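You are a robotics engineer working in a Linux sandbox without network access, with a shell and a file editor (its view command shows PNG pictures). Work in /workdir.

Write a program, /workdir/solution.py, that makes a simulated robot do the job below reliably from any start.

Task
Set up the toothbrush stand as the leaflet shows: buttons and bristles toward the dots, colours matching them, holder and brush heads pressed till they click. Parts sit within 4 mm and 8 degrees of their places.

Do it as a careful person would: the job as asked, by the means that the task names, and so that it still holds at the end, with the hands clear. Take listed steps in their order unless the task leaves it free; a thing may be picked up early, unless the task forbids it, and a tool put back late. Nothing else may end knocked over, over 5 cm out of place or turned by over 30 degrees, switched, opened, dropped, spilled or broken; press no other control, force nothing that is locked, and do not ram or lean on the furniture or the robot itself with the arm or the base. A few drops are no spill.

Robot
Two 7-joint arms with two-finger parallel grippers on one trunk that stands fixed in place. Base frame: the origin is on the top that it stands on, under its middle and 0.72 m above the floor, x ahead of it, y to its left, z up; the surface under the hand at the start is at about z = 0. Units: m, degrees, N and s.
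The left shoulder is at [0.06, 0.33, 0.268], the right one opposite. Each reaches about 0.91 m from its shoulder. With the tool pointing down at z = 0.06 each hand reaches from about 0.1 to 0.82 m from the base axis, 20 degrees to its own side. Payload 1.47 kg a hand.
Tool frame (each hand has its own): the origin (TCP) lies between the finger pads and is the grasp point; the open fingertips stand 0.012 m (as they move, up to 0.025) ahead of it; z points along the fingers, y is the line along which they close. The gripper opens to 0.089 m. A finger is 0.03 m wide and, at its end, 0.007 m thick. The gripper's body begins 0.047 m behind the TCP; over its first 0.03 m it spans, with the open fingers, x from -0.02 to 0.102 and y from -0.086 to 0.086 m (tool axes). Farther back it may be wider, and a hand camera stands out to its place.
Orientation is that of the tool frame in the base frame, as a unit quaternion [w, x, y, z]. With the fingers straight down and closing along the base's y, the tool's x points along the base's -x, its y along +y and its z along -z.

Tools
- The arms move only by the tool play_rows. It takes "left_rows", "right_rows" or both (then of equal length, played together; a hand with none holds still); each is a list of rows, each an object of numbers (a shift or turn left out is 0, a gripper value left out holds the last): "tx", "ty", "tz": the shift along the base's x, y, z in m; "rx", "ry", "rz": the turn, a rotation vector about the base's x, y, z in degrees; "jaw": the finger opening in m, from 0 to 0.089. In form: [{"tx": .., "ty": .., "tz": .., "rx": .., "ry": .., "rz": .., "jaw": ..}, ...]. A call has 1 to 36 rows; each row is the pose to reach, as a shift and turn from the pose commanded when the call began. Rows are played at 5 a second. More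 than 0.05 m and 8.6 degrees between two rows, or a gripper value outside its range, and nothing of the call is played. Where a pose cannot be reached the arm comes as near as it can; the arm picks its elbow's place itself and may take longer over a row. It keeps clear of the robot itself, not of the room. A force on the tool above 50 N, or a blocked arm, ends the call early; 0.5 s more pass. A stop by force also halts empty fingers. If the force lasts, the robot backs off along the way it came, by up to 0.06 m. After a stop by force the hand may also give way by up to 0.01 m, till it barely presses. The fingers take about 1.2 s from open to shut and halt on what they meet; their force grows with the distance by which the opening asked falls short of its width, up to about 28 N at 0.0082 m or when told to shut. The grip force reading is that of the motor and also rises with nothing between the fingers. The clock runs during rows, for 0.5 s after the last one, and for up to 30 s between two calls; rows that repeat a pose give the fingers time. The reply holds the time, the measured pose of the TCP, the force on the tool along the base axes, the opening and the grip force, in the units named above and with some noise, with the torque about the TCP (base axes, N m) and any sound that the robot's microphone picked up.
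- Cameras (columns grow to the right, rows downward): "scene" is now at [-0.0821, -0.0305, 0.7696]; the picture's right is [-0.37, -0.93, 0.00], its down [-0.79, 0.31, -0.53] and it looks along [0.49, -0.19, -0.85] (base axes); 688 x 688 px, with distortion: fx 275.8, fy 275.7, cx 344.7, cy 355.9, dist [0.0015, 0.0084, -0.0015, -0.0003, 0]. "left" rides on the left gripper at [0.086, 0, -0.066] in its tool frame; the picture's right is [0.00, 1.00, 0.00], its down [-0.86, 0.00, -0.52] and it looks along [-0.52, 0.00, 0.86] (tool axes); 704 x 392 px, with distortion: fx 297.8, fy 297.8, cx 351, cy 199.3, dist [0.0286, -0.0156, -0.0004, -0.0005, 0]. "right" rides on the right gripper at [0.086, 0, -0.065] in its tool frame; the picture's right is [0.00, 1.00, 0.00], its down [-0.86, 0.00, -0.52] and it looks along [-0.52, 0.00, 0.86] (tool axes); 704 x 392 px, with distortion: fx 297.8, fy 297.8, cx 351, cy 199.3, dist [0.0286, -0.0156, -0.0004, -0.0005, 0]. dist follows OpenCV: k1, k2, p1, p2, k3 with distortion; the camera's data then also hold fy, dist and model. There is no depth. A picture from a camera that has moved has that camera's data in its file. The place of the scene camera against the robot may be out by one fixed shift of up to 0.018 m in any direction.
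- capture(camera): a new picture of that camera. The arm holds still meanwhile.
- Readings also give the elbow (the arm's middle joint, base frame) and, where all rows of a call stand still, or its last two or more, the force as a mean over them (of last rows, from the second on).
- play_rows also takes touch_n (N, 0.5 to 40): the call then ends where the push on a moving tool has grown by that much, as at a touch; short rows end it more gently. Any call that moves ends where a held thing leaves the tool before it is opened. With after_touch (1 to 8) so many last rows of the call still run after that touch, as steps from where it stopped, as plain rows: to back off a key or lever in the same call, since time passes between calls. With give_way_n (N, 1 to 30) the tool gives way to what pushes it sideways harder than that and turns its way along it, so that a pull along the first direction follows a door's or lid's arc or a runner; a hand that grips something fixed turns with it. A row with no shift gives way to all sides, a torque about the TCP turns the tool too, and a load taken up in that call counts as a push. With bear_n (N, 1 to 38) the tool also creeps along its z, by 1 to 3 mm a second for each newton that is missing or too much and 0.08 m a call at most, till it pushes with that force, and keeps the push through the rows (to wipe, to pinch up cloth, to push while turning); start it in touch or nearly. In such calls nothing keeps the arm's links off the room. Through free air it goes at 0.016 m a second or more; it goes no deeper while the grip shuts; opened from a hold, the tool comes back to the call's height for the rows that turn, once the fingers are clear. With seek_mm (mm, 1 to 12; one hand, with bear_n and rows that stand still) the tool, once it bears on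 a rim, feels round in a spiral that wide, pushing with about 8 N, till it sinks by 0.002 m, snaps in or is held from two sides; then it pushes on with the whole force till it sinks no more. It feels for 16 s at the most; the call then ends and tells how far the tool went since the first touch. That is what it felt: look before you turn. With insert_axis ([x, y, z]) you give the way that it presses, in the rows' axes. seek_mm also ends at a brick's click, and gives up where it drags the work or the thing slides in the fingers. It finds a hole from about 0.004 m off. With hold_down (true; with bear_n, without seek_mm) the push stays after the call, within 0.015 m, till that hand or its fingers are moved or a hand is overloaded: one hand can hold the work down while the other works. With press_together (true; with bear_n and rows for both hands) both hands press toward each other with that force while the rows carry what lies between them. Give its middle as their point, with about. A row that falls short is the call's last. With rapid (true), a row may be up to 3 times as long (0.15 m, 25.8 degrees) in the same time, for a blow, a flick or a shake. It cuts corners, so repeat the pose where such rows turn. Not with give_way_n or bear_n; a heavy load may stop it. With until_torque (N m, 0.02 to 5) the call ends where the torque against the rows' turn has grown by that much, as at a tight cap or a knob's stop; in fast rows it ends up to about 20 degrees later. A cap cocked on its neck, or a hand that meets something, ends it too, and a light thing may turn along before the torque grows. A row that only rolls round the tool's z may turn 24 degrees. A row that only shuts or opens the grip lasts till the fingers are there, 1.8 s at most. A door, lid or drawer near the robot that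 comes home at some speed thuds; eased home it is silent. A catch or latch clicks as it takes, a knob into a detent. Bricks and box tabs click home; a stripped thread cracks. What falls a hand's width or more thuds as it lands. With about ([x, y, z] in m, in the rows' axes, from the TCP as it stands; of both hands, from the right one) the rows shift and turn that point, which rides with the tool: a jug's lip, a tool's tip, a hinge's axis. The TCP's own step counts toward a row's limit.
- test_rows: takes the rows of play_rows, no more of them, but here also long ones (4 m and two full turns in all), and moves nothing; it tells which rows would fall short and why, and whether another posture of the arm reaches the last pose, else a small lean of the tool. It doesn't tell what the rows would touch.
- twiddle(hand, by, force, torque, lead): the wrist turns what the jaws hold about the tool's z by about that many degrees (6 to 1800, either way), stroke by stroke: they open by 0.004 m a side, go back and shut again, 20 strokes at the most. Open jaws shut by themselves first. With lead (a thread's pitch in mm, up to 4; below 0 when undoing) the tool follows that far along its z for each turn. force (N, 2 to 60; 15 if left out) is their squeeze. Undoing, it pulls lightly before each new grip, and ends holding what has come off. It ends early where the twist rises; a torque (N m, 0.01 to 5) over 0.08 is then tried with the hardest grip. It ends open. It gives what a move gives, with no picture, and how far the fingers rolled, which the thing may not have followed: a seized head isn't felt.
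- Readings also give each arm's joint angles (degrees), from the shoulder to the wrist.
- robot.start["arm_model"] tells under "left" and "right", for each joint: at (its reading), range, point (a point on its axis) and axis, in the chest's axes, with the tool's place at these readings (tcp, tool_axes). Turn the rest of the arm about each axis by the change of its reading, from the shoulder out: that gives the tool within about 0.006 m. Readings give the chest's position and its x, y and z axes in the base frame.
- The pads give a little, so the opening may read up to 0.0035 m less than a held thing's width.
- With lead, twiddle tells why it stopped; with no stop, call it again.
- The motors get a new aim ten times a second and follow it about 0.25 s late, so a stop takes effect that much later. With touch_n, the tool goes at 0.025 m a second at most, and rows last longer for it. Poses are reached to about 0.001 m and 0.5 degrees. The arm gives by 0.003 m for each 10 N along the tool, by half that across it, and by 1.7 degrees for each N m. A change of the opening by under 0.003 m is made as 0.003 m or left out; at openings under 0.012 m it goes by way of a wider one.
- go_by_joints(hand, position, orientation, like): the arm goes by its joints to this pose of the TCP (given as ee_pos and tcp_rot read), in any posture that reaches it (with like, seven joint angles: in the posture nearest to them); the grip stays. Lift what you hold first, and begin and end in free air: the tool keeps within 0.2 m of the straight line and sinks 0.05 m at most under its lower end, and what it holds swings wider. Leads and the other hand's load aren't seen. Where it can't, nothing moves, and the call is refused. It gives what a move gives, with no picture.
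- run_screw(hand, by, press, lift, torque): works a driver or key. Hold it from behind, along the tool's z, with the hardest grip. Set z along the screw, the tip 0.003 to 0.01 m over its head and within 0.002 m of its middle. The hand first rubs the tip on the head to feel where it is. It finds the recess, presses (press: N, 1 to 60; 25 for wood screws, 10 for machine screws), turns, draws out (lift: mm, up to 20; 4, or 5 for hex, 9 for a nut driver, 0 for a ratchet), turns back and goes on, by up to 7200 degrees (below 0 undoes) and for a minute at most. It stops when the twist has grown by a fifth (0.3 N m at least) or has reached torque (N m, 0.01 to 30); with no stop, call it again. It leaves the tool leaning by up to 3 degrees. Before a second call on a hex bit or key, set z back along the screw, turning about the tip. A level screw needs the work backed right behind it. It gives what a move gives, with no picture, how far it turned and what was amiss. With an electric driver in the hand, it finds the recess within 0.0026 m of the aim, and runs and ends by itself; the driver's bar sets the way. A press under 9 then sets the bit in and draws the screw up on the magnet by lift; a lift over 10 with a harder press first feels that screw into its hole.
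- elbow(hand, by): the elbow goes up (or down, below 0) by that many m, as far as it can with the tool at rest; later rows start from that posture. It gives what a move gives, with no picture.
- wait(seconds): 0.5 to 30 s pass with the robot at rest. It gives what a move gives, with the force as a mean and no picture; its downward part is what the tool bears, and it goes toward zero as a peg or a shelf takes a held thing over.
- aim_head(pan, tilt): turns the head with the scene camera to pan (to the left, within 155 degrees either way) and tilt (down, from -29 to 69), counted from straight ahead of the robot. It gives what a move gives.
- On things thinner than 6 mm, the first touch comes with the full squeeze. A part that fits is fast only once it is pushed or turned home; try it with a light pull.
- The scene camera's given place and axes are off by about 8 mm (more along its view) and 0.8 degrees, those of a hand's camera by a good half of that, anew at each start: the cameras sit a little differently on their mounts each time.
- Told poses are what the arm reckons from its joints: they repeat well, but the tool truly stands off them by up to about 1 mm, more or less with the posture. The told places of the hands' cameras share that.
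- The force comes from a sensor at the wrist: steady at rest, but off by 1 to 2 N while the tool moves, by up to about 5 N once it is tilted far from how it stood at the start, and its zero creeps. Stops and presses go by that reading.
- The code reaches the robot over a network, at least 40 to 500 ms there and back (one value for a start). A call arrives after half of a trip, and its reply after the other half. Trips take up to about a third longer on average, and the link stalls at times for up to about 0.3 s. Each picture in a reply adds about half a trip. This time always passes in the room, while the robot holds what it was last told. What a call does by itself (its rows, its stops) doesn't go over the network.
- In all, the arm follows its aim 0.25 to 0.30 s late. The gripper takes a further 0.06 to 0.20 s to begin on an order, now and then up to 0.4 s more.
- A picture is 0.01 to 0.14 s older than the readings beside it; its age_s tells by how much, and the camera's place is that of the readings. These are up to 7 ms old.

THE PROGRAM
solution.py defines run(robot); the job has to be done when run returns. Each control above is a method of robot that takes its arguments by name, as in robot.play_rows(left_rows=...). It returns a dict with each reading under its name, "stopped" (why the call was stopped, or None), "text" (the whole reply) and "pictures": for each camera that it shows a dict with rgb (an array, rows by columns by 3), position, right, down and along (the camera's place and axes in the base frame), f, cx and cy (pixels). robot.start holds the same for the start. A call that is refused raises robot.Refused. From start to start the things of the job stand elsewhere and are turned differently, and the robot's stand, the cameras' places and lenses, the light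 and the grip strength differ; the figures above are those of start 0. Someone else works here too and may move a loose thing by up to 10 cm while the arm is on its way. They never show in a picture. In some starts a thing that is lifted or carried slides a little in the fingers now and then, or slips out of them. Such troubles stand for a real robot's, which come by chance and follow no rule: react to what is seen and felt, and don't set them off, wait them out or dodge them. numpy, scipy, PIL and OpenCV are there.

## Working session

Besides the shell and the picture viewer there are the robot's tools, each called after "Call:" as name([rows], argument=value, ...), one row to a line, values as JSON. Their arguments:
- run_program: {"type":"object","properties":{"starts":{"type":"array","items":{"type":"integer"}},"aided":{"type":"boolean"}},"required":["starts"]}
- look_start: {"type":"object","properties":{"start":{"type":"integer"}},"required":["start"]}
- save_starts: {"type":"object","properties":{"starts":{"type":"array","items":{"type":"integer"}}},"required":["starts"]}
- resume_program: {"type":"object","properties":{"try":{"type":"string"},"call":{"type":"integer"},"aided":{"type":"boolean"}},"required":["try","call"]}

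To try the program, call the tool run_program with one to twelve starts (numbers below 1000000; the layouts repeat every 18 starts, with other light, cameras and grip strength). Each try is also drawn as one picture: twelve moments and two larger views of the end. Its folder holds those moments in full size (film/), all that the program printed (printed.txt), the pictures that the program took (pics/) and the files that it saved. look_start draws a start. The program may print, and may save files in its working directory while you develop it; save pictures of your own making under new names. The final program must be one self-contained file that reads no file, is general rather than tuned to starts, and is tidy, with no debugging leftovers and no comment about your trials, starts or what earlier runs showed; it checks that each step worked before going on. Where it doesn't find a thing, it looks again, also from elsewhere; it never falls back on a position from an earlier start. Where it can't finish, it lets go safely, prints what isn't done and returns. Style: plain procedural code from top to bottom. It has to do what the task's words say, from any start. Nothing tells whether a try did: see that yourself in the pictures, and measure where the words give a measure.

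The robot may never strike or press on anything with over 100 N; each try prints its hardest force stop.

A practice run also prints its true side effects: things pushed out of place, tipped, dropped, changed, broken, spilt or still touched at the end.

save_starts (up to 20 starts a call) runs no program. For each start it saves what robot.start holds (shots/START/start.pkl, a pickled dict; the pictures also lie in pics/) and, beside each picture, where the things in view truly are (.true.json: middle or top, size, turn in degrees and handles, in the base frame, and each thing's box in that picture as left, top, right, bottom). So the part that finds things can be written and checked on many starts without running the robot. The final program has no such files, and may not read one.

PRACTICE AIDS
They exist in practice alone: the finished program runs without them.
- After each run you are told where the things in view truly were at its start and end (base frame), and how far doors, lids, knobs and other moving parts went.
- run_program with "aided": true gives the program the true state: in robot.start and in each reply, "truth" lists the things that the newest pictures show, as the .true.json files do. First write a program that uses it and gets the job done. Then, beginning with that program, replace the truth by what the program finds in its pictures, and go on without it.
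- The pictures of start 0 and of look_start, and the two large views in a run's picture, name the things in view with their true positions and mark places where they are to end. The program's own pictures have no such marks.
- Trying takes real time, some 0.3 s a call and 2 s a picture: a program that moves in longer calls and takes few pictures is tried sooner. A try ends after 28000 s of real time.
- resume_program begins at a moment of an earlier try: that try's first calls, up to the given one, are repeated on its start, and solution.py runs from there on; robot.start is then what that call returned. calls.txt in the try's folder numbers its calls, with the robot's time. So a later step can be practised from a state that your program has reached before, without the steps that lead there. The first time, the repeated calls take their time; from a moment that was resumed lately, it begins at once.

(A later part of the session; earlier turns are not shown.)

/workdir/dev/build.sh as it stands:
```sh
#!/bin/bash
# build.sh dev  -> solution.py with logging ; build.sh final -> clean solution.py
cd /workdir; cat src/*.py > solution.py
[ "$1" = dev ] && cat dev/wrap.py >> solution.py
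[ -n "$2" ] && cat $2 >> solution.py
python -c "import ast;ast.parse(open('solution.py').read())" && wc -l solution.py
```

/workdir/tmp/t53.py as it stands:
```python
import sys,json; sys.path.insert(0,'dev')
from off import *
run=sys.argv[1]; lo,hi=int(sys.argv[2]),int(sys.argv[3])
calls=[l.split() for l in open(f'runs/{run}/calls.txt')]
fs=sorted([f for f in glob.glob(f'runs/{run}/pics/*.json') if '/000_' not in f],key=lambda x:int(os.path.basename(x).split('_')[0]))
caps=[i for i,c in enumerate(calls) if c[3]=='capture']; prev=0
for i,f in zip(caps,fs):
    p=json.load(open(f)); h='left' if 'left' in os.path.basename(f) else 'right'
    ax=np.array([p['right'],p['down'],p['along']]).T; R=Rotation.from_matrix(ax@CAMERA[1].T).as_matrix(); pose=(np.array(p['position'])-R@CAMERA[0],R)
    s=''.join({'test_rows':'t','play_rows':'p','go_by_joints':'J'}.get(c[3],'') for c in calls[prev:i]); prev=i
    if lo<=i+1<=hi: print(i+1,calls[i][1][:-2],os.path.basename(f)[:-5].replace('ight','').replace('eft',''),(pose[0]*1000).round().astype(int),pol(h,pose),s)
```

View /workdir/tmp/a.png

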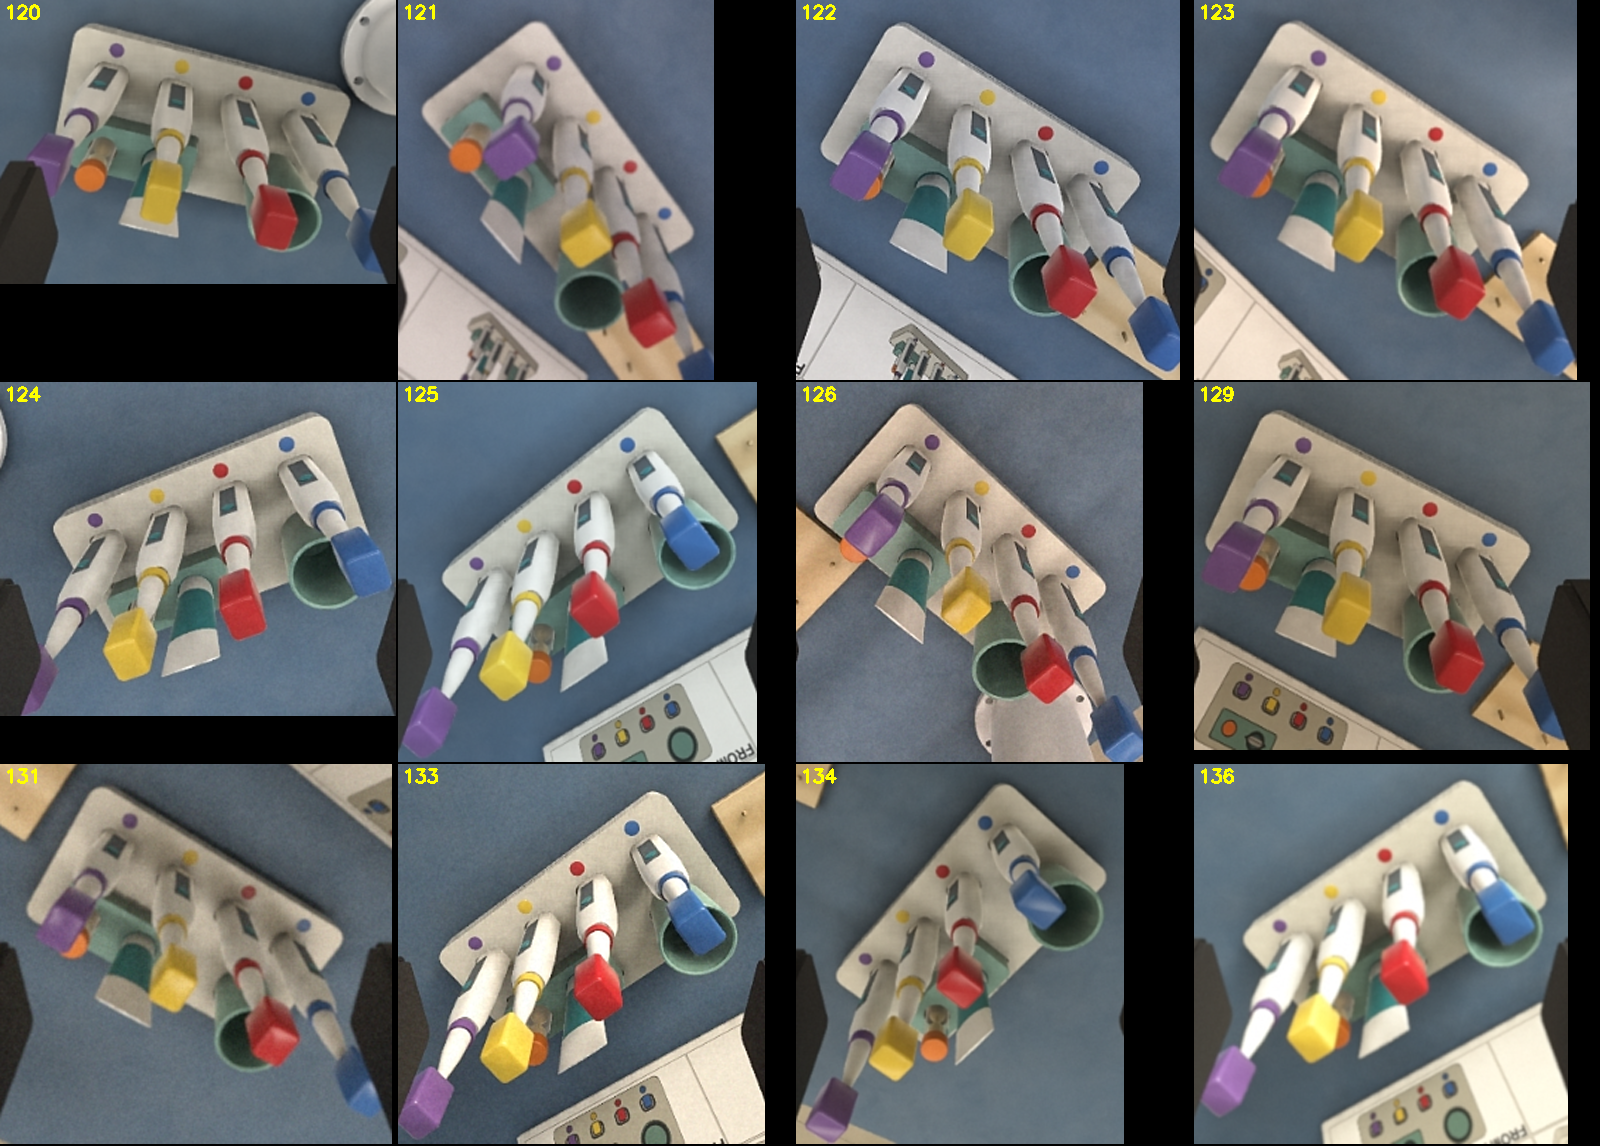

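```bash
cd /workdir; python tmp/t53.py 025_start120 90 760 | cut -c1-110
```

```text
93 140 114_r [ 308 -294  227] [ 25   8  23 244 -15] tpJp
98 149 120_r [ 196 -311  227] [ 14   8  23 326 -15] tpJp
117 208 142_r [ 205 -222  228] [ 18  37  23 164 -15] ttttttpJpJppptptpp
121 216 147_r [  87 -182  227] [ 15  80  23 238 -15] tpp
127 228 154_r [ 153 -178  227] [ 18  58  23 200 -15] tptpp
144 258 173_r [ 203 -221  228] [ 18  37  23 164 -15] ttttttpJppptptpp
149 267 179_r [  85 -182  226] [ 15  80  23 238 -15] tpJp
155 279 185_r [ 152 -177  227] [ 18  59  23 200 -15] tptpp
164 295 195_r [ 137 -255   66] [ 11  44   7 175  24] ttttttpp
174 309 206_r [ 218 -220  227] [ 19  35  23 163 -15] ppppttpJp
179 317 211_r [ 101 -175  227] [ 16  75  23 240 -15] tpJp
184 324 217_r [ 169 -174  227] [ 19  55  23 201 -15] ttpp
201 354 235_r [ 202 -200  227] [ 19  42  23 164 -15] ttttttpJppptptpp
206 363 241_r [  82 -171  227] [ 16  82  23 239 -15] tpJp
211 369 246_r [ 148 -161  227] [ 19  62  23 201 -15] ttpp
221 386 257_r [ 131 -250   66] [ 11  48   7 188  24] ttttttpJp
226 394 262_r [ 131 -251   63] [ 11  48   6 189  24] pppp
235 410 272_r [ 346 -632   62] [ 42 -47   6 145  24] tpJpJpJp
244 427 282_r [ 266 -652  227] [ 38 -57  23  73 -15] ppppptpp
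249 435 287_r [ 383 -695  228] [ 49 -48  23 161 -15] tpJp
253 442 291_r [ 425 -578  228] [ 44 -34  23 247 -15] tpp
260 453 299_r [ 783 -446   80] [ 73  -9   8 299  24] tttpJp
265 462 304_r [ 783 -446   80] [ 73  -9   8 299  24] pppp
272 476 312_r [ 317 -381   92] [ 26 -11   9 155  24] ttpJpp
280 490 320_r [ 318 -382   92] [ 26 -11   9 155  24] ppppppp
285 499 326_r [ 217 -445  288] [ 19 -36  29  76 -15] tpJp
290 507 331_r [ 338 -415  287] [ 29 -17  29 162 -15] tpJp
295 515 336_r [ 308 -294  287] [ 25   8  29 244 -15] tpJp
301 525 343_r [ 565 -311  112] [ 51   2  11 203   0] tttpp
306 534 348_r [ 565 -312  107] [ 50   2  11 203   0] pppp
311 543 353_r [ 338 -404  142] [ 29 -15  14 209   0] tppp
317 556 360_r [ 338 -404  132] [ 29 -15  13 209   0] ppppp
324 565 367_r [ 459 -302  149] [ 40   4  15 104   0] tttpJp
329 574 372_r [ 458 -302  141] [ 40   4  14 104   0] pppp
335 584 379_r [ 303 -368  176] [ 25  -9  18 143   0] tpJpp
341 596 385_r [ 303 -367  175] [ 25  -9  18 143   0] ppppp
345 603 389_r [ 217 -445  287] [ 19 -36  29  77 -15] tpp
350 611 394_r [ 338 -415  288] [ 29 -17  29 162 -15] tpJp
355 620 400_r [ 307 -294  287] [ 25   8  29 244 -15] tpJp
361 630 406_r [ 529 -469  115] [ 49 -16  11 208  12] tttpp
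366 639 411_r [ 529 -470  107] [ 49 -17  11 208  12] pppp
371 648 417_r [ 223 -293  119] [ 17  13  12 181  12] tppp
377 659 423_r [ 222 -294  131] [ 17  13  13 181  12] ppppp
382 669 428_r [ 217 -446  287] [ 19 -36  29  77 -15] tpJp
387 677 433_r [ 337 -416  288] [ 29 -17  29 162 -15] tpJp
392 686 439_r [ 308 -294  287] [ 25   8  29 244 -15] tpJp
398 697 445_r [ 485 -367  181] [ 43  -5  18 203  30] tttpp
403 708 450_r [ 485 -368  139] [ 43  -5  14 205  30] pppp
410 720 458_r [ 181 -326  151] [ 12   2  15 201  30] ttpJpp
416 732 464_r [ 181 -327  189] [ 12   1  19 201  30] ppppp
424 745 472_r [ 629 -507  179] [ 60 -17  18 174  12] tttppJp
429 756 477_r [ 629 -507  138] [ 60 -17  14 176  12] pppp
434 766 483_r [ 220 -367  167] [ 16 -13  17 155  12] tppp
440 775 489_r [ 221 -366  167] [ 16 -12  17 154  12] ppppp
449 792 498_r [ 220 -366  188] [ 16 -13  19 155  12] pppppppp
455 800 505_r [ 437 -438  177] [ 39 -16  18 127   0] tttpp
460 810 510_r [ 437 -438  137] [ 39 -16  14 127   0] pppp
465 817 515_r [ 262 -410  150] [ 22 -22  15 156   0] tppp
471 829 521_r [ 262 -410  185] [ 22 -22  19 156   0] ppppp
478 838 528_r [ 643 -387  177] [ 59  -6  18 119   0] tttpJp
483 848 534_r [ 644 -388  138] [ 59  -6  14 120   0] pppp
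491 861 542_r [ 541 -492  228] [ 51 -19  23  72 -15] tppptpp
495 868 546_r [ 660 -458  228] [ 61 -12  23 161 -15] tpp
500 876 551_r [ 627 -338  228] [ 57  -1  23 248 -15] tpJp
508 908 560_r [ 725 -356   62] [67 -2  6 23  6] tttppJp
513 917 565_r [ 726 -356   57] [67 -2  6 23  6] pppp
517 926 569_r [ 538 -503   57] [ 51 -20   6 180   6] tpp
527 945 580_r [ 565 -601  228] [ 57 -28  23  72 -15] ppppptpJp
531 952 584_r [ 689 -591  228] [ 68 -23  23 161 -15] tpp
536 960 589_r [ 678 -466  227] [ 63 -12  23 248 -15] tpJp
543 972 596_r [ 542 -503   66] [ 51 -20   7 181 -30] tttpJp
548 981 601_r [ 541 -504   60] [ 51 -20   6 180 -30] pppp
553 991 606_r [ 545 -525  117] [ 52 -22  12  97  60] tpJp
563 1011 617_r [ 499 -577  228] [ 50 -29  23  72 -15] ppppptpJp
568 1019 622_r [ 623 -566  227] [ 61 -23  23 161 -15] tpJp
572 1026 626_r [ 612 -442  228] [ 56 -11  23 248 -15] tpp
579 1036 633_r [ 552 -509  180] [ 52 -20  18 161  12] tttpJp
584 1046 639_r [ 552 -508  138] [ 52 -20  14 159  12] pppp
590 1056 645_r [ 299 -446  151] [ 27 -26  15 164  12] tpJpp
596 1069 651_r [ 299 -447  188] [ 27 -26  19 164  12] ppppp
601 1078 656_r [ 216 -445  288] [ 19 -36  29  76 -15] tpJp
606 1086 661_r [ 337 -415  288] [ 29 -17  29 162 -15] tpJp
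611 1095 666_r [ 308 -295  287] [ 25   8  29 244 -15] tpJp
618 1106 674_r [ 337 -264   59] [ 28  13   6 178  12] tttpJp
625 1119 681_r [ 327 -352  228] [ 27  -5  23  75 -15] pptpJp
630 1127 686_r [ 425 -273  228] [ 37   9  23 162 -15] tpJp
635 1136 691_r [ 348 -177  228] [ 33  28  23 246 -15] tpJp
642 1149 698_r [ 276 -242   60] [ 23  22   6 197  24] tttpJp
647 1158 703_r [ 276 -242   60] [ 23  22   6 197  24] pppp
653 1167 710_r [ 180 -328  195] [ 12   1  19 195  24] ttppp
659 1179 716_r [ 180 -327  183] [ 12   1  18 196  24] ppppp
665 1187 722_r [375 -82  56] [ 40  38   6 226   0] tttpp
670 1196 727_r [376 -84  56] [ 40  38   6 226   0] pppp
678 1209 735_r [ 222 -368  190] [ 17 -13  19 223   0] tpJpJpp
684 1221 741_r [ 221 -368  179] [ 17 -13  18 223   0] ppppp
691 1231 749_r [ 372 -323   56] [ 31   1   6 201   0] tttpJp
696 1239 754_r [ 372 -324   57] [ 31   1   6 201   0] pppp
702 1248 760_r [ 262 -410  190] [ 22 -22  19 201   0] tpJpp
708 1261 766_r [ 262 -410  179] [ 22 -22  18 201   0] ppppp
717 1275 775_r [365  95  56] [ 52  54   6 255   0] tttpJpJp
722 1284 780_r [364  94  56] [ 52  54   6 255   0] pppp
731 1298 790_r [ 303 -451  190] [ 27 -27  19 251   0] tppJpJpp
737 1312 796_r [ 303 -452  179] [ 27 -27  18 251   0] ppppp
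742 1322 801_r [ 217 -446  287] [ 20 -36  29  76 -15] tpJp
746 1329 805_r [ 338 -415  288] [ 29 -17  29 162 -15] tpp
751 1338 810_r [ 308 -294  288] [ 25   8  29 244 -15] tpJp
760 1353 819_r [295 -25 115] [ 38  52  12 181  12] tttpJpJp
```

```bash
cd /workdir; sed -n '98,117p;127,144p;155,170p;184,201p' runs/025_start120/calls.txt | tr '\n' ';'; echo; python tmp/t53.py 025_start120 760 1129 | cut -c1-90 | awk '{printf "%s\n",$0}' | grep -n -B1 -A1 -E "pptp|tptp" | head -40
```

```text
98 149.2 s capture;99 179.7 s test_rows;100 180.1 s test_rows;101 180.5 s test_rows;102 180.9 s test_rows;103 181.5 s test_rows;104 181.9 s test_rows;105 186.1 s play_rows;106 187.6 s go_by_joints;107 189.6 s play_rows;108 191.1 s go_by_joints;109 193.2 s play_rows;110 194.9 s play_rows;111 197.6 s play_rows;112 198.4 s test_rows;113 202.7 s play_rows;114 203.0 s test_rows;115 206.1 s play_rows;116 208.3 s play_rows;117 208.7 s capture;127 228.1 s capture;128 234.9 s test_rows;129 235.2 s test_rows;130 235.6 s test_rows;131 236.0 s test_rows;132 236.6 s test_rows;133 236.9 s test_rows;134 240.2 s play_rows;135 241.3 s go_by_joints;136 243.4 s play_rows;137 245.0 s play_rows;138 247.6 s play_rows;139 248.4 s test_rows;140 252.7 s play_rows;141 253.0 s test_rows;142 256.4 s play_rows;143 258.6 s play_rows;144 258.9 s capture;155 279.5 s capture;156 287.0 s test_rows;157 287.4 s test_rows;158 287.8 s test_rows;159 288.2 s test_rows;160 288.8 s test_rows;161 289.1 s test_rows;162 293.0 s play_rows;163 295.4 s play_rows;164 295.8 s capture;165 297.4 s play_rows;166 298.5 s play_rows;167 300.1 s play_rows;168 302.8 s play_rows;169 303.1 s test_rows;170 303.5 s test_rows;184 324.2 s capture;185 330.7 s test_rows;186 331.0 s test_rows;187 331.4 s test_rows;188 331.8 s test_rows;189 332.5 s test_rows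;190 332.9 s test_rows;191 336.2 s play_rows;192 337.4 s go_by_joints;193 339.3 s play_rows;194 340.7 s play_rows;195 343.4 s play_rows;196 344.2 s test_rows;197 348.5 s play_rows;198 348.8 s test_rows;199 352.3 s play_rows;200 354.3 s play_rows;201 354.7 s capture;
14-860 1534 922_r [163  77  85] [ 42  76   8 160   0] pppp
15:871 1556 933_r [ 357 -391  228] [ 30 -12  23  74 -15] tpJppptpJp
16-876 1564 938_r [ 466 -329  227] [ 41   0  23 161 -15] tpJp
--
20-898 1622 961_r [ 502 -347   57] [ 44  -2   6 151   4] tpJp
21:908 1640 971_r [ 490 -442  228] [ 44 -15  23  73 -15] ppppptpJp
22-913 1648 976_r [ 606 -397  227] [ 55  -7  23 161 -15] tpJp
--
26-934 1688 998_r [ 504 -501   57] [ 48 -21   6 327 -60] tppJp
27:945 1714 1009_r [ 440 -549  228] [ 44 -30  23  73 -15] ppppptppJp
28-950 1722 1014_r [ 564 -535  227] [ 54 -22  23 161 -15] tpJp
```

```bash
cd /workdir; for s in 123 131 136; do echo == $s; python tmp/t53.py 025_start$s 90 1100 | cut -c1-100 | grep -B2 -A1 -E " t+[pJ]*pptp"; done | head -90
```

```text
== 123
586 983 641_r [177  32 113] [ 38  72  11 148   0] tttpJpJp
591 993 646_r [177  32  85] [ 38  72   8 148   0] pppp
600 1009 655_r [ 202 -161  227] [ 22  50  23  76 -15] tppptpJp
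605 1017 660_r [186 -38 227] [ 32  67  23 162 -15] tpJp
== 131
102 124 123_r [ 384 -197  227] [ 35  22  23 246 -15] tpJp
107 131 129_r [ 285 -250  228] [ 24  20  23 327 -15] tpJp
123 185 148_r [ 152 -179  228] [ 18  59  23 164 -15] tttpJpJppptptpp
129 191 155_r [  88 -156  228] [ 18  81  23 200 -15] tttpp
== 136
703 1236 761_l [675 491 112] [ 64  15  11 111   0] tttpJp
708 1246 766_l [675 492  84] [ 64  15   8 110   0] pppp
717 1265 775_l [403 506 227] [ 39  27  23 287 -15] tppptppp
721 1273 779_l [525 483 228] [ 49  18  23 199 -15] tpp
```

```bash
cd /workdir; sed -n '107,123p' runs/025_start131/calls.txt | tr '\n' ';'; cat > solution.py <<'E'
def run(robot):
    print(robot.start["stopped"])
    print(robot.start["text"][:1300])
E
```

```text
107 131.3 s capture;108 161.3 s test_rows;109 161.7 s test_rows;110 161.9 s test_rows;111 165.5 s play_rows;112 166.8 s go_by_joints;113 168.7 s play_rows;114 170.0 s go_by_joints;115 171.8 s play_rows;116 173.2 s play_rows;117 175.6 s play_rows;118 176.4 s test_rows;119 180.4 s play_rows;120 180.5 s test_rows;121 183.6 s play_rows;122 185.6 s play_rows;123 185.6 s capture;
```

Call:
resume_program(try="025_start120", call=109)

```text
start 120: the program ran to its end; ended at 193 s after 0 calls; force stops 0; side effects: none; picture: runs/026_start120/film.png
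truly, at the start (base frame, m): toothbrush base middle [0.262, -0.37, 0.013], turned -46.0 degrees; toothbrush handle middle [0.485, -0.368, 0.07], turned -66.0 degrees; colour ring middle [0.342, -0.263, 0.004], turned 123.0 degrees; bristle cover middle [0.124, -0.265, 0.013], turned 110.0 degrees; toothbrush handle middle [0.437, -0.439, 0.07], turned -69.0 degrees; colour ring middle [0.376, -0.082, 0.004], turned -51.0 degrees; bristle cover middle [0.44, -0.224, 0.013], turned -41.0 degrees; toothbrush handle middle [0.643, -0.387, 0.07], turned -66.0 degrees; colour ring middle [0.372, -0.324, 0.004], turned 124.0 degrees; bristle cover middle [0.204, -0.125, 0.013], turned 45.0 degrees; toothbrush handle middle [0.634, -0.509, 0.07], turned -23.0 degrees; colour ring middle [0.364, 0.095, 0.004], turned -78.0 degrees; bristle cover middle [0.279, -0.195, 0.013], turned 157.0 degrees; tooth tumbler middle [0.535, -0.468, 0.038], turned 21.0 degrees; mint paste tube middle [0.459, -0.302, 0.056], turned -72.0 degrees; sand timer middle [0.565, -0.312, 0.038], turned 133.0 degrees
truly, at the end (base frame, m): toothbrush base middle [0.262, -0.37, 0.013], turned -46.0 degrees; toothbrush handle middle [0.485, -0.368, 0.07], turned -66.0 degrees; bristle cover middle [0.124, -0.265, 0.013], turned 110.0 degrees; colour ring middle [0.376, -0.082, 0.004], turned -51.0 degrees; bristle cover middle [0.44, -0.224, 0.013], turned -41.0 degrees; toothbrush handle middle [0.643, -0.387, 0.07], turned -66.0 degrees; colour ring middle [0.372, -0.324, 0.004], turned 124.0 degrees; bristle cover middle [0.204, -0.125, 0.013], turned 45.0 degrees; toothbrush handle middle [0.634, -0.509, 0.07], turned -23.0 degrees; colour ring middle [0.364, 0.095, 0.004], turned -78.0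 degrees; bristle cover middle [0.279, -0.195, 0.013], turned 157.0 degrees; tooth tumbler middle [0.535, -0.468, 0.038], turned 21.0 degrees; mint paste tube middle [0.459, -0.302, 0.056], turned -72.0 degrees; sand timer middle [0.565, -0.312, 0.038], turned 133.0 degrees; toothbrush head middle [0.162, 0.077, 0.042], turned -36.0 degrees; toothbrush head middle [0.207, 0.044, 0.042], turned -36.0 degrees
None
time_s: 193.2
left_ee_pos: [0.2588, 0.3478, 0.4502]
left_tcp_rot: [0.001, 0.302, 0.953, -0.001]
left_ft_force: [-0.3, 0.6, -0.2]
left_ft_torque: [-0.09, -0.06, 0.0]
left_opening: 0.0888
left_finger_force: 0.0
left_joint angles: [3.5, -46.1, -3.8, 116.4, -2.7, 109.5, 144.9]
left_elbow: [-0.114, 0.3442, 0.5091]
right_ee_pos: [0.1251, -0.262, 0.1077]
right_tcp_rot: [0.132, 0.86, 0.407, -0.277]
right_ft_force: [0.0, 0.2, 0.2]
right_ft_torque: [0.0, -0.01, 0.01]
right_opening: 0.0364
right_finger_force: 0.2
right_joint angles: [42.2, -34.2, 7.4, 169.1, 2.0, 80.6, -4.6]
right_elbow: [-0.0351, -0.4069, 0.5401]
right hand out of reach, approached as far as the arm can: row 6 (row 6: the arm would meet the robot's body; short by 0.038 m and 0.0 degrees)
right joints allow a turn about the tool's z of: [10.0, -10.0]
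chest position: [0.0001, -0.0, 0.2679]
chest axes: [[1.0, 0.0, 0.0], [0.0, 1.0, 0.0], [0.0, 0.0, 1.0]]
head pan, tilt: [-16.6, 56.4]
```

```bash
cd /workdir; bash dev/build.sh final; cmp solution.py tmp/final_025.py && cmp solution.py runs/025_start120/solution.py && echo same
```

```text
1922 solution.py
same
```

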